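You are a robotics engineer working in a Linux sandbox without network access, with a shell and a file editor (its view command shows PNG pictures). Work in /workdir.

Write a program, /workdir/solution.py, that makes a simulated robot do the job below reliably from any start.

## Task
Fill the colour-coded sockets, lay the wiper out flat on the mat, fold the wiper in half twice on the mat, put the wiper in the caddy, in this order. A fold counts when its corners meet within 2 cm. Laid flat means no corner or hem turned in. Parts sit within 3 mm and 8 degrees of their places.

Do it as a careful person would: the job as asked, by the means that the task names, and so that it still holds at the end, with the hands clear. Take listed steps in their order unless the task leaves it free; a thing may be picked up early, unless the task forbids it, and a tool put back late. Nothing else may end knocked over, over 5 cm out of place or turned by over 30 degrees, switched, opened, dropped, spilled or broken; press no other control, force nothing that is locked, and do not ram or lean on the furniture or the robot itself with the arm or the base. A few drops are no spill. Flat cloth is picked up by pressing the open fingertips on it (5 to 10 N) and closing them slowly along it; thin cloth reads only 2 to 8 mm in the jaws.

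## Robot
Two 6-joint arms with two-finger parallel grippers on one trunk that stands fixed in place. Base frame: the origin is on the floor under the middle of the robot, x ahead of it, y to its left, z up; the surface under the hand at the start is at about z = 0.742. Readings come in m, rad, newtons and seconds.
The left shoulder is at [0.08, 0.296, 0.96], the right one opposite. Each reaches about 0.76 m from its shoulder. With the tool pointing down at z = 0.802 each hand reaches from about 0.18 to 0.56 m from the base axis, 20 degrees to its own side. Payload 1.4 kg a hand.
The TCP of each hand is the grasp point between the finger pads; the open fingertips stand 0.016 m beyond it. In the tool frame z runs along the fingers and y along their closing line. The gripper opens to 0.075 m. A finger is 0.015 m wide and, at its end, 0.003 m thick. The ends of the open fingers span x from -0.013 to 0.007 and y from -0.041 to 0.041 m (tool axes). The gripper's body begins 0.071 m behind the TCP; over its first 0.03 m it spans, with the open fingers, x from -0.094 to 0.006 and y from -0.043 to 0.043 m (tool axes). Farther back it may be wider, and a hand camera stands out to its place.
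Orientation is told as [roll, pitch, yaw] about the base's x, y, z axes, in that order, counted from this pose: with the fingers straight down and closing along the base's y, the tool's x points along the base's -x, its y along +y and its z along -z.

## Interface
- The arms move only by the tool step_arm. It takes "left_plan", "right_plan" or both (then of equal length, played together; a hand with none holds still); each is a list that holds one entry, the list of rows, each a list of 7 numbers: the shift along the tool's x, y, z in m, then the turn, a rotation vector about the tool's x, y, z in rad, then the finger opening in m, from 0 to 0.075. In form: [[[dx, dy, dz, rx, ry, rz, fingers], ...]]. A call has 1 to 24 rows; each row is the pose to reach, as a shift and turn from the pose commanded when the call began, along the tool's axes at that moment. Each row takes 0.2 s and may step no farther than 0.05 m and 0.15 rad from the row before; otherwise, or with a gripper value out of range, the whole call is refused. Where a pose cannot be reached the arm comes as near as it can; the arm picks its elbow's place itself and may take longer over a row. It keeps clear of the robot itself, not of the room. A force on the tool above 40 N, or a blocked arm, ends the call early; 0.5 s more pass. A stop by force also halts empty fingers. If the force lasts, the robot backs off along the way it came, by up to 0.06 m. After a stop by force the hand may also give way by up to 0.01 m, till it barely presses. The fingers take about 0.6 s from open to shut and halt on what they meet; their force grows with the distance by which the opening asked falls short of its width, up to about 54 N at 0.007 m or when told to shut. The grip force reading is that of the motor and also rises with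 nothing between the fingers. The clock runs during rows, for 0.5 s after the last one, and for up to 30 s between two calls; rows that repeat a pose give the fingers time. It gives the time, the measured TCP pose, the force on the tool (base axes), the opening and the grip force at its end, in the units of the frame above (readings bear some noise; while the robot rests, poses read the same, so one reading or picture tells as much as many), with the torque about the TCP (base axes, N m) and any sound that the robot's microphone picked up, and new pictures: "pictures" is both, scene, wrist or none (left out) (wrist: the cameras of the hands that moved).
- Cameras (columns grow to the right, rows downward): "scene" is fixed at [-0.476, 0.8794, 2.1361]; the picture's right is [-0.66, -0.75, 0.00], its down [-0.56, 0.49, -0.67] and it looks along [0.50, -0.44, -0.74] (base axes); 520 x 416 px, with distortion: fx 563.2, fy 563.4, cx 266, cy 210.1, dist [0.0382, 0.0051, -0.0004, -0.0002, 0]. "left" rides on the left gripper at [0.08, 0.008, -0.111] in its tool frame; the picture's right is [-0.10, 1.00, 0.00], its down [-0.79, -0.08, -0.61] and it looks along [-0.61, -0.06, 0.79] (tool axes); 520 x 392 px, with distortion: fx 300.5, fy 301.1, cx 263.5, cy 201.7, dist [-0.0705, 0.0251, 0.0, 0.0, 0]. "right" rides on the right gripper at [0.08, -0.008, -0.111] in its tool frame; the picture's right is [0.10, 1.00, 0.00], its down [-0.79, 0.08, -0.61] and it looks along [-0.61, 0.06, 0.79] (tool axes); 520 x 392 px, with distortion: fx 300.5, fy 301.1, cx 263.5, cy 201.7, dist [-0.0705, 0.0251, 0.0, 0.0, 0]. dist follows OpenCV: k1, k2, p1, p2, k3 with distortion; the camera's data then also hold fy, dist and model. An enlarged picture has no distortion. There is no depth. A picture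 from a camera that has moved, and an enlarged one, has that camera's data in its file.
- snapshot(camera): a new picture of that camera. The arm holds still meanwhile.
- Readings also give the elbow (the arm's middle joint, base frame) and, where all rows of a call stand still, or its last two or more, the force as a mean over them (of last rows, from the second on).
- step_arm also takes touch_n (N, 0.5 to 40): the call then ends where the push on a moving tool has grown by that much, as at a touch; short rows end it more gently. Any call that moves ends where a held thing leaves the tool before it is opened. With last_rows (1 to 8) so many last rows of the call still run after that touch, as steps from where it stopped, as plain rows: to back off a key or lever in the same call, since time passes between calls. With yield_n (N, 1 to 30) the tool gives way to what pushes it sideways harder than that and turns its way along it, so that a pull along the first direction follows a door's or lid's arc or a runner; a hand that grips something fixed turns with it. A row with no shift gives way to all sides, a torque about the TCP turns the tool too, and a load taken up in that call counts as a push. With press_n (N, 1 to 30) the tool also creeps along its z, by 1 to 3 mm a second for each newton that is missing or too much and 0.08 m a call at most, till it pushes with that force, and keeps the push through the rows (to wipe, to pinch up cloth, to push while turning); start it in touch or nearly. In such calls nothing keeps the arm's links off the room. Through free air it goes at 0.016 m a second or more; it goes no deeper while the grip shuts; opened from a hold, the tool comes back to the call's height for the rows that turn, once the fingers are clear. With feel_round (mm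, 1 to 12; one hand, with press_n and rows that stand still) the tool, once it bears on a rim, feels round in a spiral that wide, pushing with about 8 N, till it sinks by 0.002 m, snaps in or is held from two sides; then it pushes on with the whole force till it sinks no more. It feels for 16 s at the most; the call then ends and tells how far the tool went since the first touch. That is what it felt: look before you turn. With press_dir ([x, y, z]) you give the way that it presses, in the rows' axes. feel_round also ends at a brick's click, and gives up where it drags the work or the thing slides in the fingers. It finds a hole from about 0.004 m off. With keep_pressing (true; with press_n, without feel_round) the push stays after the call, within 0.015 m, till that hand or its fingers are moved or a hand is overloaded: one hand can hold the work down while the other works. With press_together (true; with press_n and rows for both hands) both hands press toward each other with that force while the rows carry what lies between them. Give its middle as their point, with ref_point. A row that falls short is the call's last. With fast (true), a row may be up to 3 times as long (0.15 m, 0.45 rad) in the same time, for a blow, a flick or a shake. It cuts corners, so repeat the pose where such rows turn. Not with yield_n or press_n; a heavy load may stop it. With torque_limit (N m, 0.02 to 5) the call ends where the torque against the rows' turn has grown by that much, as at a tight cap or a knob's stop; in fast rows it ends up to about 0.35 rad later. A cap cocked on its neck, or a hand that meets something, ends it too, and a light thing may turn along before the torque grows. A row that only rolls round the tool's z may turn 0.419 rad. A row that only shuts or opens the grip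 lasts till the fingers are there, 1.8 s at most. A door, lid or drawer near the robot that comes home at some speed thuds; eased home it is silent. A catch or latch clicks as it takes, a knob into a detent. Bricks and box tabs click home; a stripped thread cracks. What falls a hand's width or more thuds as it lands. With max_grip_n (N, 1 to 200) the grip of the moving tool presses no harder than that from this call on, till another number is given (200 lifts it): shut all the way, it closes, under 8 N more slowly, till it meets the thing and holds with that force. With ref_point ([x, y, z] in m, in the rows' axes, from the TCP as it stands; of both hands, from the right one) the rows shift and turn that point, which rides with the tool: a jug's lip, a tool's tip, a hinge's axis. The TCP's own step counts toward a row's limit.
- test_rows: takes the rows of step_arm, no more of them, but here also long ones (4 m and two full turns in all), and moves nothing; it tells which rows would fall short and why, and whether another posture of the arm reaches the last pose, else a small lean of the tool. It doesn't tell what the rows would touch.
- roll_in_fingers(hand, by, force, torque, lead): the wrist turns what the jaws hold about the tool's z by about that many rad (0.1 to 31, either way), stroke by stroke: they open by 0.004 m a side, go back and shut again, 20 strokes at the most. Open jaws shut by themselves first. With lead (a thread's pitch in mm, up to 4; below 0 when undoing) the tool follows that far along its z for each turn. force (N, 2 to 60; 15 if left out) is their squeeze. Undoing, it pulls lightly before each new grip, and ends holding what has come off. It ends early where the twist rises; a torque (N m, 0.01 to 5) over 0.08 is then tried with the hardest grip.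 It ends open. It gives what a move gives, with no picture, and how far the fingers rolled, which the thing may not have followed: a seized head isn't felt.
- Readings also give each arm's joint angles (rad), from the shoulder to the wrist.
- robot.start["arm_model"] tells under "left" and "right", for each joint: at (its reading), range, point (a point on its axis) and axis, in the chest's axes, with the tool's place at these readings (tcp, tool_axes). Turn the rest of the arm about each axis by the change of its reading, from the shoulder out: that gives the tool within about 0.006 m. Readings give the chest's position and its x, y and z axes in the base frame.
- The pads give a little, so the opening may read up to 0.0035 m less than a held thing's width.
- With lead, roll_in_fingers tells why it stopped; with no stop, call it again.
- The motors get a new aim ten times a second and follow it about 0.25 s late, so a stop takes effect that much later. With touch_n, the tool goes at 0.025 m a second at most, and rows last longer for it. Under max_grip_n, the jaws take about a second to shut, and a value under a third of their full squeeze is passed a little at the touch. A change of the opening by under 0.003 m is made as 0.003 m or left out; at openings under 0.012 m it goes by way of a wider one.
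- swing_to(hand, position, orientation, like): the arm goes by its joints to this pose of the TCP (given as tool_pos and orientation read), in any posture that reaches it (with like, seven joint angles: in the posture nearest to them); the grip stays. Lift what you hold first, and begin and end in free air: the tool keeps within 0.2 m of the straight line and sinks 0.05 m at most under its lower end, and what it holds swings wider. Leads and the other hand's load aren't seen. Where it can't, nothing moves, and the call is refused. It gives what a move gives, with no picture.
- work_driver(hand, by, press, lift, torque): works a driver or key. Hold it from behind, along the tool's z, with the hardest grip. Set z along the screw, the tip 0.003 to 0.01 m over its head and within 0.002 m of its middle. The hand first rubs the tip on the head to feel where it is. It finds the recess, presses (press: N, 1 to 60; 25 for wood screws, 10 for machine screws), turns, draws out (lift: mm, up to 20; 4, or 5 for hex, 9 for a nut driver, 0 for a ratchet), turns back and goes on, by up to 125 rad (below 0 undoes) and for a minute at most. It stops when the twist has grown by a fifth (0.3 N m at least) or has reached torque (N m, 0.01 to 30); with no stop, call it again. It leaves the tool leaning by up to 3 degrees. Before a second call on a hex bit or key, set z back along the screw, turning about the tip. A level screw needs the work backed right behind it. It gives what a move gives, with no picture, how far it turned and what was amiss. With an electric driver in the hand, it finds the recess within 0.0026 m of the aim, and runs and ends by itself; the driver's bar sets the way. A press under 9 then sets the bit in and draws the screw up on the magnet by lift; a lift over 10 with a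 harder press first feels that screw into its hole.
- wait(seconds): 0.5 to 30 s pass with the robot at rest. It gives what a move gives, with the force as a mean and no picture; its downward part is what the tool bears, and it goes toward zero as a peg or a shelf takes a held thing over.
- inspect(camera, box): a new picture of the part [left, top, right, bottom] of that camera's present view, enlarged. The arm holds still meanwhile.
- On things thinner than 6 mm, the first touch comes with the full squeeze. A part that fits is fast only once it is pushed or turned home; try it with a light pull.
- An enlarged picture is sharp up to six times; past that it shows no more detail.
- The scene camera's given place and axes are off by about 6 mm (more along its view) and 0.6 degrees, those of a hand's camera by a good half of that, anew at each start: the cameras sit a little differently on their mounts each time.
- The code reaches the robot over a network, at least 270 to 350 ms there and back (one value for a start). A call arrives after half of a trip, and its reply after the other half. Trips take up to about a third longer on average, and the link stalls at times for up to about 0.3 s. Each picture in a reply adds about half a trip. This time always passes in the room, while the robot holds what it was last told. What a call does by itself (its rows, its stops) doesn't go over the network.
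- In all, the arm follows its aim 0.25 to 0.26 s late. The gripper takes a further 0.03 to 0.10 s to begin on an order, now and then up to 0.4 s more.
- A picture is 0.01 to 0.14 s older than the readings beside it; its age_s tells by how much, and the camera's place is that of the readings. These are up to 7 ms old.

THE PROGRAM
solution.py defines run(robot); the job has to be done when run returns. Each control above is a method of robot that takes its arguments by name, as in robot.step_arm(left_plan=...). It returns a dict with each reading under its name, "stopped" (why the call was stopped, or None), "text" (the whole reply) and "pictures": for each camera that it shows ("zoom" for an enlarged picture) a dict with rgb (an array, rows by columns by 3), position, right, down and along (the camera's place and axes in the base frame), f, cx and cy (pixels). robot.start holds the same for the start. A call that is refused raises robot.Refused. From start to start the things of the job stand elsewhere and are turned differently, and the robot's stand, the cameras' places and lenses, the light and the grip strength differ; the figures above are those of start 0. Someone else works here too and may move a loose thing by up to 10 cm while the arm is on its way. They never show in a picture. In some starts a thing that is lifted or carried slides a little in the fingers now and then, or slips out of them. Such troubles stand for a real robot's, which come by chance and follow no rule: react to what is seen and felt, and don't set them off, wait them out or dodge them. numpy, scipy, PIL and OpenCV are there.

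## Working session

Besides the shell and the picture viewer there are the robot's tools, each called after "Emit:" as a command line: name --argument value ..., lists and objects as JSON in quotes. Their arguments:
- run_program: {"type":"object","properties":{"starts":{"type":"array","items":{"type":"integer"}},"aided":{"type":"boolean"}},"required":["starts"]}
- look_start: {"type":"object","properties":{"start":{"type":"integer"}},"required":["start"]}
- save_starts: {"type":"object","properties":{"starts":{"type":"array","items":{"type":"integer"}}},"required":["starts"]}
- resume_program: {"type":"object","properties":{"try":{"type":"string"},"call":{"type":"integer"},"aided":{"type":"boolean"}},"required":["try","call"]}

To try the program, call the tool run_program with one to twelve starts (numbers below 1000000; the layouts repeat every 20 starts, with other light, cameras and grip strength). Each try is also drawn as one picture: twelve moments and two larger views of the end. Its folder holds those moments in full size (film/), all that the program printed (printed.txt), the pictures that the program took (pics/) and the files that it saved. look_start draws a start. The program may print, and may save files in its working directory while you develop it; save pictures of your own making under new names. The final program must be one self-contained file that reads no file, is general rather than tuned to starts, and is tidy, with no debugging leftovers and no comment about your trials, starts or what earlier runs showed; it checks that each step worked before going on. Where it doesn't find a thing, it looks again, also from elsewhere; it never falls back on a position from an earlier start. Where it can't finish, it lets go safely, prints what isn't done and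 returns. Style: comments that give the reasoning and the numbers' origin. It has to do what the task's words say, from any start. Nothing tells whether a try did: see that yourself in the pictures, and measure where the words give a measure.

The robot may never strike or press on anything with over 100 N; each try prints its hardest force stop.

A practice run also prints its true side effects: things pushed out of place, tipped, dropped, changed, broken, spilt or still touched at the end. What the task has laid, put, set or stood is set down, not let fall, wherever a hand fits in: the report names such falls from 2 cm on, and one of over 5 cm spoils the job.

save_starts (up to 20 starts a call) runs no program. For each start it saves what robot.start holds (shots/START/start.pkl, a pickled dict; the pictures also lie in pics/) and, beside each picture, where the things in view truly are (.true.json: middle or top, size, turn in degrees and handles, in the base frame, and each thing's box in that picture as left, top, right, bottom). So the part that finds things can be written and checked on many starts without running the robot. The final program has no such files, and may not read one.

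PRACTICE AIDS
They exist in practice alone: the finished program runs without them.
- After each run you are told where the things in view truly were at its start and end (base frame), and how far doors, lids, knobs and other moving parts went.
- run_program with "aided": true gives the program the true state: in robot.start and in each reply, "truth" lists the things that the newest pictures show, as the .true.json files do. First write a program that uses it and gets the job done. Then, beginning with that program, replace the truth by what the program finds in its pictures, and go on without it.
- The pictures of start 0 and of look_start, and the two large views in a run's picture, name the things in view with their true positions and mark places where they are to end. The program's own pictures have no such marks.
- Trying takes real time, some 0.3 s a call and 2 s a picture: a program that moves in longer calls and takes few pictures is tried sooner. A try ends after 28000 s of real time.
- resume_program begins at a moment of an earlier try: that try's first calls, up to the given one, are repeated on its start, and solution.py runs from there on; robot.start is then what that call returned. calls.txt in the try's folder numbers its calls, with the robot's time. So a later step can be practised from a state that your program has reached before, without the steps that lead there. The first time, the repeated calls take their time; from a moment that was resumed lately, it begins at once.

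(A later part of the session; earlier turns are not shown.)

```bash
cd /workdir && sed -n 270,325p src/65_folding.py && cat src/60_wiper.py
```

```text
        rows = polyline([(0, 0), (0, 5), (0.04, 5), (0.04, 0)], [0.004, 1.5])
        self.go({arm: [(touching(goal + gap / 2 * (turned(left, swing) + [0, 0.7]), R_goal), R_goal, gap, force)
                       for gap, force in rows]})
        self.rise(arm)
        self.place, self.ahead = outline.centre + [swing / 8, by / 2], turned(outline.ahead, swing)

    # -- Step 3: the folds

    def lean_for(self, spots, ahead, height):
        return max(arm.least_lean([at(xy, MAT_Z + height)], lambda lean: facing_in(ahead, arm.side, lean))
                   for arm, xy in spots.items())

    def fold_first(self, outline):
        """Lifts the wiper by the middles of its long hems, so that the halves hang together, and lays it down."""
        rig, ahead = self.rig, outline.ahead
        # The near half goes underneath and loses 2 to 8 mm on the way, most on the left; the holds make up for it.
        spots = {rig.left: outline.corners[[0, 3]].mean(0) - 0.025 * outline.left + 0.0035 * ahead,
                 rig.right: outline.corners[[1, 2]].mean(0) + 0.025 * outline.left + 0.001 * ahead}
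        top = max(self.near_edge + 0.22 - outline.centre[0], 0.01)
        lean = self.lean_for({arm: xy + top * ahead for arm, xy in spots.items()}, ahead, 0.18)
        holds = {arm: (xy, facing_in(ahead, arm.side)) for arm, xy in spots.items()}
        self.hover(holds, 0.04, outline)
        self.pinch(holds, 0.04, 7, self.even_pleat)
        # The halves hang 14 to 17 cm long.  Their hems are first brushed along the mat until they trail, and
        # then kept taut on the way down; set down slack, the lower hem would be rolled under.
        way = [(0, 0.18), (0, 0.17), (0.07, 0.137), (0.12, 0.1), (0.165, 0.052), (0.19, 0.015), (0.21, 0.006)]
        rows = polyline([(0, 0.005, 0)] + [(top - back, height, lean * (1 - back / 0.21)) for back, height in way],
                        [0.011, 0.011, 0.1])
        self.go({arm: [(at(xy + shift * ahead, MAT_Z + height), facing_in(ahead, arm.side, lean), 0)
                       for shift, height, lean in rows] for arm, xy in spots.items()})
        self.check_hold(spots)
        rig.grip({arm: 0.04 for arm in spots}, rows=4)
        self.rise(*spots)
        self.place = outline.centre + (top - 0.135) * ahead

    def turn_strip(self, outline):
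        """Slides the strip to where the second fold is made: pointing ahead, its open side to the left."""
        # Nearer than 0.26 the hands would meet the robot's deck; farther left, the parts in their sockets.
        goal = np.array([max(0.26, self.near_edge + 0.015) + WIPER[1] / 2, self.rig.mat[1]])
        angle = np.pi / 2 - angle_of(outline.ahead)
        if dist(outline.centre, goal) < 0.014 and abs(angle) < 0.1:
            return True
        # While it turns, its corners are to stay on the mat.
        pivot = np.maximum(goal, self.rig.mat - MAT_HALF + 0.175)
        stations = [(*pivot, 0), (*pivot, angle)] if abs(angle) > 0.3 else []
        self.slide(outline, np.zeros(2), stations + [(*goal, angle)])
        return False

    def fold_second(self, outline):
        """Carries the strip's near end over onto its far end."""
        rig, ahead, left = self.rig, -outline.left, outline.ahead
        near, far = outline.corners[[3, 0]].mean(0), outline.corners[[2, 1]]
        opening = 0.04      # of the fingers; as much cloth goes into the pleat, and comes out of it again

        def hands(middle, left):
            return {arm: middle + arm.side * (outline.size[0] / 2 - 0.021) * left for arm in rig.arms}


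# ---------------------------------------------------------------------------------------------
# The wiper, as the cameras show it
# ---------------------------------------------------------------------------------------------

WIPER = np.array([0.338, 0.278])        # its sides, measured in pictures
HEM_Z = MAT_Z + 0.002
PACKET_Z = MAT_Z + 0.005


def red_on_plane(cameras, points):
    """Which of the points the cameras see, and which of those as red."""
    seen = red = 0
    for camera in cameras:
        pixels = camera.pixel(points)
        # Glancing views blur the hem, so they count for less.
        weight = (sample(camera.clear, pixels) > 0.99) * (camera.p[2] - MAT_Z) / dist(points, camera.p) ** 3
        seen, red = seen + weight, red + weight * sample(colour_masks(camera.rgb)["red"], pixels)
    return seen > 0, red > 0.5 * seen


def corner_seen(camera, near, outward):
    """Where a picture shows a corner of the wiper that was within 4 cm of `near`."""
    grid = plane_grid(near, 0.05, 0.001)
    points = grid[opened(red_on_plane([camera], at(grid, HEM_Z))[1], 1)]
    if len(points) < 30:
        raise Unfinished("the wiper's end has been drawn away")
    return points[np.argsort(points @ outward)[-10:]].mean(0) + 0.002 * outward


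def edge_seen(camera, near, outward):
    """Where a picture from straight above shows an edge of the packet that was within 2 cm of `near`."""
    steps = plane_grid([0, 0], [0.025, 0.01], 0.0005)
    seen, red = red_on_plane([camera], at(near + steps @ [outward, across(outward)], PACKET_Z))
    if not 0.1 < red.mean() < 0.9 or seen.mean() < 0.95:
        raise Unfinished("the wiper's edge doesn't show")
    return near + 0.05 * (red.mean() - 0.5) * outward


def top_hem_seen(camera, near, inward):
    """Where a picture from straight above shows the packet's top hem: at the innermost step from shade to red."""
    steps = plane_grid([0.009, 0], [0.023, 0.003], 0.0005)
    colours = camera.sample(camera.rgb, at(near + steps @ [inward, across(inward)], MAT_Z + 0.014)).mean(1)
    rise = np.log((colours[4:, 0] + 8) / (colours[:-4, 0] + 8)) * (tints(colours[4:])[0] > 0.25)
    peaks = (rise >= 0.5 * rise.max()) & (rise == ndimage.maximum_filter1d(rise, 7))
    return near + steps[2:-2, 0, 0][peaks][-1] * inward


class Outline:
    """The wiper seen from above, and the four-sided figure that fits it best."""

    def __init__(self, cameras, near, z=HEM_Z):
        grid = plane_grid(near, 0.4, 0.002)
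        seen, red = red_on_plane(cameras, at(grid, z))
        pieces = ndimage.label(opened(red, 1))[0]
        largest = pieces == np.bincount(pieces.ravel(), minlength=2)[1:].argmax() + 1
        # Highlights on ridges are too pale to count as red; the slits and holes that they leave are filled.
        cloth = ndimage.binary_fill_holes(ndimage.binary_closing(largest, disc(4)))
        self.z, self.area = z, cloth.sum() * 0.002 ** 2
        self.found = self.area > 0.004      # the red gauge shows a third of that at most
        if not self.found:
            return
        around = grown(cloth, 1) & ~cloth
        self.points, self.unseen = grid[cloth], grid[around & ~seen]
        self.hem = grid[around & seen | cloth & grown(around & seen, 1)]

        box = cv2.boxPoints(cv2.minAreaRect(self.points.astype(np.float32))).astype(float)
        self.corners = box[np.argsort(np.arctan2(*(box - box.mean(0)).T[::-1]))]
        for scale in (0.008, 0.003):
            self.fit_sides(scale)
        self.centre = self.corners.mean(0)

    def depths(self, points):
        """How far points lie inside each side."""
        inward = across(unit(np.roll(self.corners, -1, 0) - self.corners))
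        return ((points[..., None, :] - self.corners) * inward).sum(-1)

    def fit_sides(self, scale):
        depths, lines = self.depths(self.hem), []
        for i, (a, b) in enumerate(zip(self.corners, np.roll(self.corners, -1, 0))):
            mine = depths.argmin(1) == i
            share, depth = (self.hem[mine] - a) @ (b - a) / dist(a, b) ** 2, depths[mine, i]
            ends = least_squares(lambda e: np.r_[e[0] + share * (e[1] - e[0]) - depth, 0.3 * e], [0, 0],
                                 loss="soft_l1", f_scale=scale, x_scale=0.01).x
            lines.append(np.cross(*at([a, b] + ends[:, None] * across(unit(b - a)), 1.0)))
        crossings = np.cross(np.roll(lines, 1, 0), lines)
        self.corners = crossings[:, :2] / crossings[:, 2:]

    def facing(self, ahead):
        """Orders the corners near left, near right, far right, far left, looking about along `ahead`."""
        first = np.argmax(unit(self.corners - np.roll(self.corners, 1, 0)) @ -ahead)
        self.corners = near_left, near_right, far_right, far_left = np.roll(self.corners, -first, 0)
        along, aside = far_left + far_right - near_left - near_right, near_left + far_left - near_right - far_right
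        self.size = np.array([dist(along, 0), dist(aside, 0)]) / 2
        self.ahead = unit(unit(along) - across(unit(aside)))
        self.left = across(self.ahead)
        return self

    def flaw(self):
        """How far the hem strays from the figure, and how much of each corner is missing."""
        return np.abs(self.depths(self.hem).min(1)).max(), dist(self.points[:, None], self.corners).min(0)

    def folds(self):
        """How often the wiper is folded, going by its size; None if it lies askew or crumpled."""
        stray, missing = self.flaw()
        for folds, size in enumerate((WIPER, WIPER * [0.5, 1], WIPER / 2)):
            if np.all(np.abs(self.size - size) < 0.016) and stray < 0.03 and missing.max() < 0.03:
                return folds
        return None

    def agrees(self, camera):
        """Whether a later picture still shows the wiper here, to within 8 mm."""
        grid, z = plane_grid(self.centre, 0.3, 0.004), self.z
        seen, red = red_on_plane([camera], at(grid, z))
        seen &= dist(grid, camera.p[:2]) < 1.2 * (camera.p[2] - z)
        depth = self.depths(grid).min(-1)
        # Folds stand up to 22 mm high, and so hide more of the mat than they lie on.
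        raised = self.depths(camera.on_plane(camera.pixel(at(grid, z)), z + 0.022)).min(-1)
        # Where it catches the light it is paler, yet still redder than the table or the mat.
        pale = camera.sample(tints(smooth(camera.rgb, 0.7))[0], at(grid, z)) > 0.25
        wrong = seen & np.where(red, np.maximum(depth, raised) < -0.008, ~pale & (depth > 0.008)) & (depth > -0.04)
        return wrong.sum() < 40
```

```bash
cd /workdir && cat src/20_arm.py && cat dev.py
```

```text
# ---------------------------------------------------------------------------------------------
# The arms: joint model, calibration and motion
# ---------------------------------------------------------------------------------------------

JOINTS = [0, 1, 3, 4, 5, 6]     # of the seven angles read, the third belongs to no joint
DEG = np.pi / 180

# What is unknown of an arm, as (typical value, spread); both come from fitting this model to
# pictures of the mat's grid.  The wrist's zero points are by far the largest part.
ERRORS = np.array(
    [(0, s * DEG) for s in (0.7, 0.7, 0.7, 4, 2, 3)]                    # 0-5   joint zeros
    + [(0, s) for s in (0.02, 0.015, 0.004)]                            # 6-8   place of the arm's foot
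    + [(0, 0.4 * DEG), (-0.9 * DEG, 0.3 * DEG)]                         # 9-10  lean of that foot
    + [(0, s) for s in (0.003, 0.003, 0.005)]                           # 11-13 camera on its mount
    + [(0, 0.3 * DEG)] * 3                                              # 14-16 turn of that camera
    + [(0.33 * DEG, 0.15 * DEG)] * 2                                    # 17-18 wrist sag per N m
    + [(0.16 * DEG, 0.06 * DEG)])                                       # 19    half the gears' play
STIFFNESS = np.array([80, 80, 80, 12, 12, 12])   # N m per rad, from pressing on the mat
# The open fingers' corners that the camera sees outermost: the opening and one finger's thickness apart.
APEXES = np.array([[0.0065, -0.039, -0.0012], [0.0065, 0.039, -0.0012]])
# Hulls of a shut finger and of the gripper's body, from the fingertips, as the hand's camera shows them.
FINGER = np.array([(x, y, z) for z, far, thick in ((0.001, -0.004, 0.004), (-0.08, -0.068, 0.028))
                   for x in (0.0075, far) for y in (-0.001, thick)])
PALM = np.array([(x, y, z) for x, z, half in ((0.01, -0.073, 0.068), (-0.06, -0.065, 0.068), (-0.06, -0.125, 0.07),
                                              (0.01, -0.11, 0.05)) for y in (-half, half)])
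DECK = 0.16, 0.865      # the front and the top of the robot's own deck, as the hands' cameras show them


def hand_room(p, R, opening, points):
    """How far a hand at this pose, with its camera, stays from the nearest of the points."""
    x, y, z = ((np.reshape(points, (-1, 3)) - p) @ R).T
    y, up = np.abs(y), np.maximum(-z, 0)

    def outside(*gaps):
        return np.linalg.norm([np.maximum(np.maximum(low, high), 0) for low, high in gaps], axis=0)

    # A finger is a wedge: going up, it gains 0.7 mm in breadth and 0.32 mm in thickness per mm.
    finger = outside((-0.013 - 0.7 * up - x, x - 0.008), (opening / 2 - y, y - opening / 2 - 0.003 - 0.32 * up),
                     (z, up - 0.09))
    body = outside((-0.094 - x, x - 0.01), (y - 0.07, 0), (0.072 - up, 0))
    camera = outside((-x, x - 0.1), (y - 0.025, 0), (0.12 - up, 0))
    return np.min([finger, body, camera], initial=1.0)


class Arm:
    """Turns what one arm reads into where its hand truly is, and back."""

    def __init__(self, start, name):
        self.name = name
        self.side = 1 if name == "left" else -1
        model = start["arm_model"][name]
        origin, axes = np.array(start["chest position"]), np.array(start["chest axes"]).T
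        self.home = np.array(model["at"])[JOINTS]
        self.limits = np.array(model["range"])[JOINTS]
        self.pivots = origin + np.array(model["point"])[JOINTS] @ axes.T
        self.axes = unit(np.array(model["axis"])[JOINTS] @ axes.T)
        self.home_R = orthonormal(axes @ np.array(model["tool_axes"]).T)
        self.home_p = origin + axes @ model["tcp"] + self.home_R @ TIP
        self.foot = self.pivots[0, :2]

        self.errors = ERRORS[:, 0].copy()
        self.sightings = []         # (joint angles, their last directions, camera as read, camera as seen)
        self.apex_rays = None       # directions of the open fingertips in the camera's frame
        self.casts = []             # the colour cast of each picture that has shown the table
        self.q = self.home
        self.way = np.zeros(6)
        self.read(start)
        self.command = self.read_p, self.read_R
        self.anchored = False       # whether the command is known exactly
        self.gap = OPEN
        camera = Camera(start["pictures"][name])
        self.lens = camera
        self.mount_p = self.read_R.T @ (camera.p - self.read_p)
        self.mount_R = self.read_R.T @ camera.R

    def read(self, reply):
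        def value(key):
            return np.array(reply[f"{self.name}_{key}"], float)

        q = value("joint angles")[JOINTS]
        self.way = np.clip(self.way + (q - self.q) / 0.003, -1, 1)     # the play is crossed in about 0.006 rad
        self.stretched = min(self.q[2], q[2]) < 0.75
        self.q = q
        self.read_R = Rotation.from_euler("xyz", value("orientation")).as_matrix() @ DOWN
        self.read_p = value("tool_pos") + self.read_R @ TIP
        self.force = value("ft_force")
        self.width = float(value("finger_gap"))

    def chain(self, q):
        """Fingertip pose, joint axes and joint points at the angles q (which may be stacked)."""
        R, t = np.eye(3), np.zeros(3)
        axes, pivots = [], []
        for j in range(6):
            axes.append(np.broadcast_to(R @ self.axes[j], q.shape[:-1] + (3,)))
            pivots.append(np.broadcast_to(R @ self.pivots[j] + t, q.shape[:-1] + (3,)))
            R = R @ turn((q[..., j, None] - self.home[j]) * self.axes[j])
            t = pivots[-1] - R @ self.pivots[j]
        return R @ self.home_p + t, R @ self.home_R, np.stack(axes, -2), np.stack(pivots, -2)

    def correct(self, p, R, q, way=0.0, errors=None):
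        """The true fingertip pose for a pose read at the angles q."""
        e = self.errors if errors is None else errors
        p0, R0, axes, pivots = self.chain(q)
        # The hand's weight (about 0.7 kg, 0.1 m behind the tips, and two 0.4 kg motors) bends the
        # wrist and, where it outweighs friction, settles which side of its play a joint rests on.
        arm = 0.7 * ((p0 + R0 @ [-0.04, 0, -0.106])[..., None, :] - pivots)
        arm[..., 3, :] += 0.4 * (pivots[..., 4, :] + pivots[..., 5, :] - 2 * pivots[..., 3, :])
        arm[..., 4, :] += 0.4 * (pivots[..., 5, :] - pivots[..., 4, :])
        load = (np.cross(arm, -9.81 * UP) * axes).sum(-1) * [1, 0, 0, 1, 1, 1]
        play = e[19] * np.tanh((load - 0.05 * way) / 0.04) * [1, 0, 0, 1, 1, 1]
        p1, R1, _, _ = self.chain(q + e[:6] + load * [0, 0, 0, e[17], e[18], 0] + play)
        lean = turn([e[9], e[10], 0])
        change = lean @ R1 @ np.swapaxes(R0, -1, -2)
        p1 = self.pivots[0] + (p1 - self.pivots[0]) @ lean.T + e[6:9]
        return p1 + (change @ (p - p0)[..., None])[..., 0], change @ R

    @property
    def pose(self):
        return self.correct(self.read_p, self.read_R, self.q, self.way)

    def mount(self, errors=None):
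        """The camera's true place and axes in the fingertips' frame."""
        e = self.errors if errors is None else errors
        return self.mount_p + e[11:14], turn(e[14:17]) @ self.mount_R

    def camera_at(self, p, R, camera=None):
        """This hand's camera with the fingertips truly at the given pose."""
        mount_p, mount_R = self.mount()
        return (camera or self.lens).placed(p + R @ mount_p, R @ mount_R)

    def pose_of(self, camera):
        """The fingertip pose that goes with a true pose of this hand's camera."""
        mount_p, mount_R = self.mount()
        R = camera.R @ mount_R.T
        return camera.p - R @ mount_p, R

    def true_camera(self, picture):
        camera = Camera(picture)
        cast = colour_cast(camera.rgb)
        if cast is not None:
            self.casts.append(cast)
        camera.rgb = without_cast(camera.rgb, np.median(self.casts or [[0, 0]], 0))
        R = camera.R @ self.mount_R.T
        p = camera.p - R @ self.mount_p
        true = self.camera_at(*self.correct(p, R, self.q, self.way), camera)
        true.reading = self.q, self.way, p, R
        true.clear = self.unhidden(camera, self.width)
        if true.p[0] < DECK[0] + 0.02:      # from here the deck may be in the way
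            size = camera.rgb.shape[1::-1]
            pixels = plane_grid(np.divide(size, 2), np.divide(size, 2), 4).transpose(1, 0, 2)
            past_deck = (true.on_plane(pixels, DECK[1])[..., 0] > DECK[0] + 0.003).astype(np.uint8)
            true.clear &= cv2.resize(past_deck, size) > 0
        return true

    def unhidden(self, camera, opening):
        """The pixels of this hand's camera that its own gripper leaves free."""
        view = self.camera_at(np.zeros(3), np.eye(3), camera)
        hidden = np.zeros(camera.rgb.shape[:2], np.uint8)
        for corners in (FINGER + [0, opening / 2, 0], (FINGER + [0, opening / 2, 0]) * [1, -1, 1], PALM):
            cv2.fillConvexPoly(hidden, cv2.convexHull(np.round(view.pixel(corners)).astype(np.int32)), 1)
        return hidden == 0

    def learn(self, seen):
        """Refits the errors with one more picture whose true pose is known."""
        self.sightings.append((*seen.reading, seen.p, seen.R))
        self.refit()

    def refit(self):
        q, way, p, R, seen_p, seen_R = map(np.array, zip(*self.sightings))

        def misfit(scaled, trust):
            e = ERRORS[:, 0] + scaled * ERRORS[:, 1]
            true_p, true_R = self.correct(p, R, q, way, e)
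            mount_p, mount_R = self.mount(e)
            # A grid picture gives the camera's pose to about 0.5 mm and 0.1 degrees.
            each = np.hstack([(true_p + true_R @ mount_p - seen_p) / 0.0005,
                              rotvec(true_R @ mount_R @ np.swapaxes(seen_R, 1, 2)) / (0.1 * DEG)])
            rest = [scaled]
            if self.apex_rays is not None:
                rays = self.apex_rays @ mount_R.T
                rays = rays / rays[:, 2:]
                apex = mount_p + rays.mean(0) * np.ptp(APEXES[:, 1]) / np.ptp(rays[:, 1])
                rest.append((apex - APEXES.mean(0)) / [0.0005, 0.0004, 0.0008])
            return np.concatenate([(each * trust[:, None]).ravel(), *rest])

        scaled, trust = (self.errors - ERRORS[:, 0]) / ERRORS[:, 1], np.ones(len(q))
        for _ in range(3):      # pictures that disagree with the others count for less each round
            scaled = least_squares(misfit, scaled, args=(trust,), max_nfev=4).x
            each = misfit(scaled, np.ones(len(q)))[:6 * len(q)].reshape(-1, 6)
            trust = 1 / np.sqrt(1 + (each ** 2).mean(1) / 4)
        self.errors = ERRORS[:, 0] + scaled * ERRORS[:, 1]

    def solve(self, p, R, q=None):
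        """Joint angles, as read, that truly put the fingertips at the pose; None if out of reach."""
        q = self.q if q is None else q
        for _ in range(25):
            p0, R0, axes, pivots = self.chain(q)
            p1, R1 = self.correct(p0, R0, q)
            miss = np.r_[p - p1, 0.2 * rotvec(R @ R1.T)]        # 0.2 m: about the hand's length
            if np.linalg.norm(miss) < 1e-4:
                return q
            jacobian = np.vstack([np.cross(axes, p0 - pivots).T, 0.2 * axes.T])
            step = np.linalg.solve(jacobian.T @ jacobian + 1e-5 * np.eye(6), jacobian.T @ miss)
            moved = np.clip(q + step * min(1, 0.5 / np.abs(step).max()), *self.limits.T)
            moved[2] = max(moved[2], 0.3)       # the elbow is straight at about 0.24 rad; stay above it
            if np.abs(moved - q).max() < 1e-5:
                break
            q = moved
        return None

    def strain(self, q, force):
        """By how much the soft joints must be commanded past q to press straight down with a force."""
        p, _, axes, pivots = self.chain(q)
        return -force * np.cross(axes, p - pivots)[:, 2] / STIFFNESS

    def ease(self, p, R):
        """How far (rad) the pose keeps every joint from its end and the elbow from straight."""
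        q = self.solve(p, R, self.home)
        if q is None:
            return -1.0
        return min((q - self.limits[:, 0]).min(), (self.limits[:, 1] - q).min(), (q[2] - 0.45) / 2)

    def least_lean(self, points, axes, least=0.0):
        """The smallest lean for which the hand, turned to axes(lean), reaches all the points; else 0.7."""
        for lean in np.arange(least, 0.66, 0.075):
            if all(self.ease(p, axes(lean)) > 0.03 for p in points):
                return lean
        return 0.7

    def least_tilt(self, points, yaw, least=0.0, roll=0.0):
        return self.least_lean(points, lambda tilt: tool(yaw, tilt, roll), least)

    def outward(self, point):
        """The direction in which the arm points when it reaches for a point."""
        return angle_of(np.asarray(point)[:2] - self.foot)


class Rig:
    """Both arms and the robot's calls, in true coordinates."""

    def __init__(self, robot):
        self.robot = robot
        self.left, self.right = self.arms = Arm(robot.start, "left"), Arm(robot.start, "right")
        self.scene = Camera(robot.start["pictures"]["scene"])
        self.mat = None             # the mat's middle, once it is found

    def step(self, rows, **options):
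        """One call of step_arm; `rows` maps each arm that moves to its rows."""
        plans = {f"{arm.name}_plan": [[[float(v) for v in row] for row in plan]] for arm, plan in rows.items()}
        try:
            reply = self.robot.step_arm(**plans, pictures="none", **options)
        except self.robot.Refused as refusal:
            raise Unfinished(f"a move was refused: {refusal}") from None
        for arm in self.arms:
            arm.read(reply)
        for arm, plan in rows.items():
            arm.gap = float(plan[-1][6])
        return reply

    def follow(self, paths, **options):
        """Runs each arm through its list of (place, axes, opening), all lists equally long.

        A fourth entry, if there is one, is a force (N) with which the tips are to press down there.
        Returns why the robot stopped early, or None.
        """
        aims = {}
        for arm, path in paths.items():
            q, aims[arm] = arm.q, []
            for p, R, gap, *press in path:
                q = arm.solve(p, R, q)
                if q is None:
                    raise Unfinished(f"the {arm.name} hand can't reach {np.round(p, 3)}")
                p, R = arm.chain(q + arm.strain(q, sum(press)))[:2]
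                aims[arm].append((p - R @ TIP, R, gap))
        rows = {arm: [(arm.command[0] - arm.command[1] @ TIP, arm.command[1], arm.gap)] for arm in aims}
        for i in range(len(path)):      # rows longer than the robot takes (0.05 m, 0.15 rad) are split
            pairs = {arm: (rows[arm][-1], aims[arm][i]) for arm in aims}
            count = int(max(max(dist(a[0], b[0]) / 0.048, np.linalg.norm(rotvec(a[1].T @ b[1])) / 0.145)
                            for a, b in pairs.values())) + 1
            for arm, (a, b) in pairs.items():
                rows[arm] += [(*between(a, b, (k + 1) / count), b[2]) for k in range(count)]
        for first in range(0, len(rows[arm]) - 1, 24):
            plans = {}
            for arm, plan in rows.items():
                p0, R0, _ = plan[first]
                plans[arm] = [[*(R0.T @ (p - p0)), *rotvec(R0.T @ R), gap] for p, R, gap in plan[first + 1:first + 25]]
            reply = self.step(plans, **options)
            stopped = reply["stopped"] or ("a row fell short" if "short" in reply["text"] else None)
            for arm, plan in rows.items():
                p, R, _ = plan[:first + 25][-1]
                arm.command = p + R @ TIP, R
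            if stopped:
                # After a stop the robot takes the places reached as its command, for both arms.
                for arm in self.arms if reply["stopped"] else rows:
                    arm.command, arm.anchored = (arm.read_p, arm.read_R), False
                return stopped
        return None

    def line(self, goals, pace=0.04, hold=0):
        """Straight paths from the commanded poses to the goals, in rows of at most `pace` m."""
        starts, count = {}, 1
        for arm, (p, R, _) in goals.items():
            q = arm.solve(*arm.correct(*arm.command, arm.q))
            starts[arm] = p0, R0 = arm.correct(*arm.command, arm.q if q is None else q)
            count = max(count, dist(p, p0) / pace, np.linalg.norm(rotvec(R0.T @ R)) / min(0.12, 6 * pace))
        shares = np.r_[np.linspace(0, 1, int(np.ceil(count)) + 1)[1:], np.ones(hold)]
        paths = {}
        for arm, (p, R, gap) in goals.items():
            paths[arm] = [(*between(starts[arm], (p, R), s), arm.gap if gap is None else gap) for s in shares]
        return paths

    def move(self, goals, pace=0.04, hold=0, **options):
        """Moves arms straight to their (place, axes, opening); an opening of None stays."""
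        return self.follow(self.line(goals, pace, hold), **options)

    def fly(self, goals, pace=0.04, hold=0, **options):
        """A move that ends in free air, and must not be stopped."""
        stopped = self.move(goals, pace, hold, **options)
        if stopped:
            raise Unfinished(f"a move was cut short: {stopped}")
        for arm, (p, _, _) in goals.items():
            if not arm.anchored and p[2] > MAT_Z + 0.07:
                self.anchor(arm)

    def withdraw(self, arms, height, pace=0.04):
        """Raises hands to a height.  Where that is out of reach, they come more upright, or else draw in."""
        goals = {}
        for arm in arms:
            p, R = arm.pose
            for share, back in [(share, 0) for share in (0, 0.3, 0.6, 1)] + [(0, 0.015 * k) for k in range(1, 10)]:
                goals[arm] = (at(p[:2] - back * heading(arm.outward(p)), max(p[2], height)),
                              turn(share * np.cross(UP, R[:, 2])) @ R, None)
                if arm.ease(*goals[arm][:2]) > 0.01:
                    break
        self.fly(goals, pace)

    def anchor(self, arm):
        """Rows count from the last command, which a stop leaves uncertain; a swing names it outright."""
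        p, R = arm.command
        try:
            reply = self.robot.swing_to(hand=arm.name, position=(p - R @ TIP).tolist(), like=np.insert(arm.q, 2, 0).tolist(),
                                        orientation=Rotation.from_matrix(R @ DOWN).as_euler("xyz").tolist())
        except self.robot.Refused:
            return
        arm.read(reply)
        arm.anchored = True

    def allows(self, arm, poses):
        """Whether the robot would take a hand through these poses; it keeps it clear of its own body."""
        (p0, R0), q, rows = arm.command, arm.q, []
        for p, R in poses:
            q = arm.solve(p, R, q)
            if q is None:
                return False
            p, R = arm.chain(q)[:2]
            rows.append([float(v) for v in (*(R0.T @ (p - R @ TIP - p0 + R0 @ TIP)), *rotvec(R0.T @ R), arm.gap)])
        return "short" not in self.robot.test_rows(**{f"{arm.name}_plan": [rows]})["text"]

    def grip(self, openings, rows=3, **options):
        """Sets the fingers without moving the arms."""
        return self.step({arm: [[0] * 6 + [gap]] * rows for arm, gap in openings.items()}, **options)

    def look(self, arm, box=None):
        """A picture from a hand, enlarged to `box` if given, with the camera's true pose."""
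        if arm.stretched:       # a move to or from a nearly straight elbow leaves the wrist swinging for a second
            arm.read(self.robot.wait(seconds=1.2))
        if box is None:
            return arm.true_camera(self.robot.snapshot(camera=arm.name)["pictures"][arm.name])
        return arm.true_camera(self.robot.inspect(camera=arm.name, box=[int(v) for v in box])["pictures"]["zoom"])


# ======================= DEV =======================
import pickle, time as _time, traceback, glob, os
np.set_printoptions(linewidth=200, suppress=True, precision=4)
class Tap:
    def __init__(s, robot): s._r=robot; s.start=robot.start; s.Refused=robot.Refused; s.log=[('start',{},robot.start)]; s.truth={}; s._t(robot.start); s.base=0
    def _t(s,o):
        for t in o.get('truth',[]) or []: s.truth[t['name']+('_top' if 'top' in t else '')]=t
    def __getattr__(s,n):
        def f(**k):
            o=getattr(s._r,n)(**k); s.log.append((n,k,o)); s._t(o); return o
        return f
def _key(o): return np.r_[o['time_s']*0.01,o['left_joint angles'],o['right_joint angles']]
def checkpoint(rig,tag):
    r=rig.robot; o=r.wait(seconds=0.5); rig.robot=None
    n=r.base+len(r.log)-1
    blob=pickle.dumps((rig,r.start,r.truth,n,tag)); rig.robot=r
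    f='/workdir/tmp/states/%d_%d'%(_time.time()*1000,os.getpid())
    open(f+'.pkl','wb').write(blob); np.save(f+'.npy',_key(o)); open('trace.txt','a').write(f'CP {tag} {n}\n')
def _rebind():
    import sys,types
    m=sys.modules.get(Rig.__module__)
    if m is None or getattr(m,'Rig',None) is not Rig:
        m=types.ModuleType(Rig.__module__); m.__dict__.update(globals()); sys.modules[Rig.__module__]=m
def begin(tap):
    _rebind()
    if tap.start['time_s']<0.01:
        rig=Rig(tap); rig.tag='start'; return rig
    k=_key(tap.start); fs=sorted(glob.glob('/workdir/tmp/states/*.npy'))[::-1]
    d=[np.abs(np.load(f)-k).max() for f in fs]; f=fs[int(np.argmin(d))]
    now=tap.start; exact=min(d)<0.002
    if not exact:
        sp=tap._r.snapshot(camera='scene')['pictures']['scene']['position']
        for f in fs:
            rig,start,truth,n,tag=pickle.load(open(f[:-4]+'.pkl','rb'))
            if dist(rig.scene.p,sp)<1e-3: break
        else: raise SystemExit('no state')
        print('loose state',tag)
    rig,start,truth,n,tag=pickle.load(open(f[:-4]+'.pkl','rb'))
    tap.start=start; tap.truth={**truth,**tap.truth}; tap.base=n; rig.robot=tap; rig.tag=tag if exact else 'loose'
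    for a in rig.arms:
        a.read(now); a.anchored=exact
        if not exact: a.command=a.read_p,a.read_R; a.gap=a.width
    return rig
def variant():
    n=int(open('/workdir/tmp/variant').read()); open('/workdir/tmp/variant','w').write(str(n+1)); print('variant',n); return n
def offset(rig): return rig.mat-np.array(rig.robot.truth['mat_top']['top'][:2])
def peek(rig,c=None,half=0.3):
    c=at(rig.mat+[-0.05,0],0.75) if c is None else c; p=rig.scene; u,v=p.pixel(c); w=p.f*half/((c-p.p)@p.R[:,2])
    rig.robot.inspect(camera='scene',box=[int(max(u-w,0)),int(max(v-0.8*w,0)),int(min(u+w,520)),int(min(v+0.8*w,416))])
    t=rig.robot.truth.get('wiper')
    if t: return np.array(t['own_corners'])[:,:2]+offset(rig)
def tell(rig,tag,c=None,half=0.3):
    W=peek(rig,c,half); t=rig.robot.truth['wiper']; z=np.array(t['own_corners'])[:,2]-MAT_Z
    print(tag,np.round(np.c_[W,z]*1000).astype(int).tolist(),'top',round((t['top_z']-MAT_Z)*1000),t['lies_open'],'sides',np.round(dist(W,np.roll(W,1,0))*1000).astype(int),'gaps',[round(a.width*1000,1) for a in rig.arms])
    return W
_CAMS=[]; _look=Rig.look
def _spy(rig,arm,box=None):
    c=_look(rig,arm,box); r=rig.robot
    _CAMS.append(dict(cam=dict(c.__dict__),arm=arm.name,pose=arm.pose,width=arm.width,mount=arm.mount(),mat=rig.mat,truth=dict(r.truth),n=r.base+len(r.log)-1,note=getattr(rig,'note',''),zoom=box is not None)); return c
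Rig.look=_spy
def run(robot):
    tap=Tap(robot)
    try: experiment(tap)
    except Exception: traceback.print_exc(limit=-3)
    finally: pickle.dump([(n,k,{a:b for a,b in o.items() if a!='pictures'}) for n,k,o in tap.log],open('log.pkl','wb')); pickle.dump(_CAMS,open('cams.pkl','wb'))
```

```bash
cd /workdir && cat tmp/vars; cat tmp/variant; echo; grep -n "def things" -A22 src/55_kitting.py; grep -n "def floor_at" -A8 src/55_kitting.py; grep -n "TRAY_\|STRIP_Z\|CADDY_BOX" src/*.py | head -30; cat ed.py; ls runs | tail -40 | tr '\n' ' '; ls tmp/states | wc -l
```

```text
[dict(pin=45,roll=(-.07,-.3),F=8,y=-.26,off=.027),dict(pin=45,roll=(-.07,-.3),F=8,y=-.26,off=.042)]
2
26:    def things(self, but=None):
27-        """Points on the parts, to keep clear of."""
28-        return np.reshape([part.surface() for part in self.parts if part is not but and part.foot is not None], (-1, 3))
29-
30-    def survey(self):
31-        """Finds the caddy and all the parts; if some are missing, it looks from more places."""
32-        arm, caddy = self.arm, self.caddy
33-        cameras, self.glimpses = self.glimpses, []
34-        rounds = [[(0.2, 0.3, 0.95, 0), (0.31, 0.37, 0.95, 0), (0.39, 0.3, 0.94, 0)],
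35-                  [(0.3, 0.15, 0.95, -0.9), (0.22, 0.2, 0.94, -1.5), (0.24, 0.46, 0.94, 1.1), (0.37, 0.45, 0.94, 0.6)],
36-                  [(0.42, 0.1, 0.93, -0.4), (0.3, -0.03, 0.94, -0.9), (0.22, 0.4, 0.9, -1.2), (0.46, 0.36, 0.9, 0)]]
37-        for views in rounds:
38-            for x, y, z, yaw in views:
39-                p = np.array([x, y, z])
40-                self.rig.fly({arm: (p, tool(yaw, arm.least_tilt([p], yaw)), OPEN)}, hold=1)
41-                cameras.append(self.rig.look(arm))
42-            if not (any([caddy.sight(camera) for camera in cameras]) if caddy.slots else caddy.read_code(cameras)):
43-                continue
44-            for part in self.parts:
45-                part.seated = self.in_socket(part, cameras)
46-                home = at(caddy.socket(part), TRAY_Z), UP
47-                part.foot, part.axis = home if part.seated else part.locate(cameras, self.floor_at)
48-            # A part that seems to lie may only be seen badly, so that calls for the second round too.
21:    def floor_at(self, xy):
22-        if self.caddy.within(CADDY_BOX, xy):
23-            return TRAY_Z if self.caddy.within(TRAY_BOX, xy) else STRIP_Z
24-        return MAT_Z if (np.abs(xy[:2] - self.rig.mat) < MAT_HALF).all() else TABLE_Z
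25-
26-    def things(self, but=None):
27-        """Points on the parts, to keep clear of."""
28-        return np.reshape([part.surface() for part in self.parts if part is not but and part.foot is not None], (-1, 3))
29-
src/50_parts.py:52:        other.rings = np.maximum(self.rings, [STRIP_Z - TRAY_Z, 0])
src/50_parts.py:173:STRIP_Z = TABLE_Z + 0.024       # the top of the socket strip and of the tray's rim
src/50_parts.py:174:TRAY_Z = TABLE_Z + 0.004        # the floor of the tray and of the sockets
src/50_parts.py:178:CADDY_BOX = np.array([[-0.033, -0.108], [0.297, 0.108]])    # from the middle socket: along, across
src/50_parts.py:179:TRAY_BOX = np.array([[0.031, -0.1], [0.289, 0.1]])
src/50_parts.py:184:    points = plane_grid(camera.on_plane(camera.pixel(camera.p + camera.R[:, 2]), STRIP_Z), 0.3, 0.001)
src/50_parts.py:185:    pixels = camera.pixel(at(points, STRIP_Z)).astype(np.float32)
src/50_parts.py:263:        return tuple(at(self.place((middles + points).reshape(-1, 2), pose), STRIP_Z) for points in (ring, onward))
src/55_kitting.py:22:        if self.caddy.within(CADDY_BOX, xy):
src/55_kitting.py:23:            return TRAY_Z if self.caddy.within(TRAY_BOX, xy) else STRIP_Z
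src/55_kitting.py:46:                home = at(caddy.socket(part), TRAY_Z), UP
src/55_kitting.py:56:        foot, votes = at(self.caddy.socket(part), TRAY_Z), []
src/55_kitting.py:60:            votes.append(in_view * np.array([1, match, part.overlap(camera, at(foot, STRIP_Z), UP)[0]]))
src/55_kitting.py:147:            floor = STRIP_Z if self.caddy.within(CADDY_BOX, ends, 0.035).any() else MAT_Z
src/55_kitting.py:180:        camera = self.close_up(at(caddy.socket(self.held), STRIP_Z + 0.005), 130)
src/55_kitting.py:224:            p, R, _ = self.holding(at(caddy.socket(part), TRAY_Z), yaw)
src/55_kitting.py:231:            poses = [self.holding(at(caddy.socket(part) + offset, STRIP_Z + height), yaw) for height in heights]
src/55_kitting.py:233:            return self.held_pose()[0] - at(caddy.socket(part), STRIP_Z)
src/55_kitting.py:238:            self.carry(self.holding(at(caddy.socket(part) + 0.028 * heading(caddy.yaw), STRIP_Z + 0.016), yaw)[:2])
src/55_kitting.py:257:                part.foot, part.axis, part.seated = at(caddy.socket(part), TRAY_Z), UP, True
src/65_folding.py:9:OVER_RIM = STRIP_Z + 0.032      # held any lower, the drooping packet pushes the caddy along
src/65_folding.py:417:                return arm.least_tilt([at(caddy.place([along, aside]), z) for z in (TRAY_Z, OVER_RIM)], caddy.yaw, least)
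src/65_folding.py:422:                       for aside, z in ((-0.05, OVER_RIM), (0, STRIP_Z + 0.01), (0.04, TRAY_Z + 0.01), (0.07, TRAY_Z + 0.006)))
src/65_folding.py:491:                 inside(-0.05, OVER_RIM, last), inside(0.055, TRAY_Z + 0.01, last)]
src/65_folding.py:496:        rig.move({arm: clear(*inside(0.065, TRAY_Z + 0.01, last), 0.024)}, pace=0.006, hold=2)
src/65_folding.py:537:        on_caddy = self.smoothed and caddy.within(CADDY_BOX, outline.corners).any()
src/65_folding.py:538:        if on_caddy and not caddy.within(TRAY_BOX, outline.corners, 0.003).all():
def sub(f,a,b,n=1):
    s=open(f).read(); assert a in s,(f,a); open(f,'w').write(s.replace(a,b,n))
def cut(f,a,b,new):
    s=open(f).read(); i=s.index(a); j=s.index(b,i) if b else len(s); open(f,'w').write(s[:i]+new+s[j:])
160_start29 160_start30 160_start31 160_start32 160_start35 160_start37 160_start38 161_start28 162_start28 163_start28 164_start24 164_start27 164_start28 164_start31 164_start38 164_start42 164_start43 164_start46 164_start53 164_start54 164_start56 164_start59 165_start54 166_start54 167_start54 168_start54 169_start54 170_start54 171_start54 172_start54 173_start54 174_start54 175_start54 176_start54 177_start54 178_start54 179_start54 180_start54 181_start54 182_start54 2140
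```

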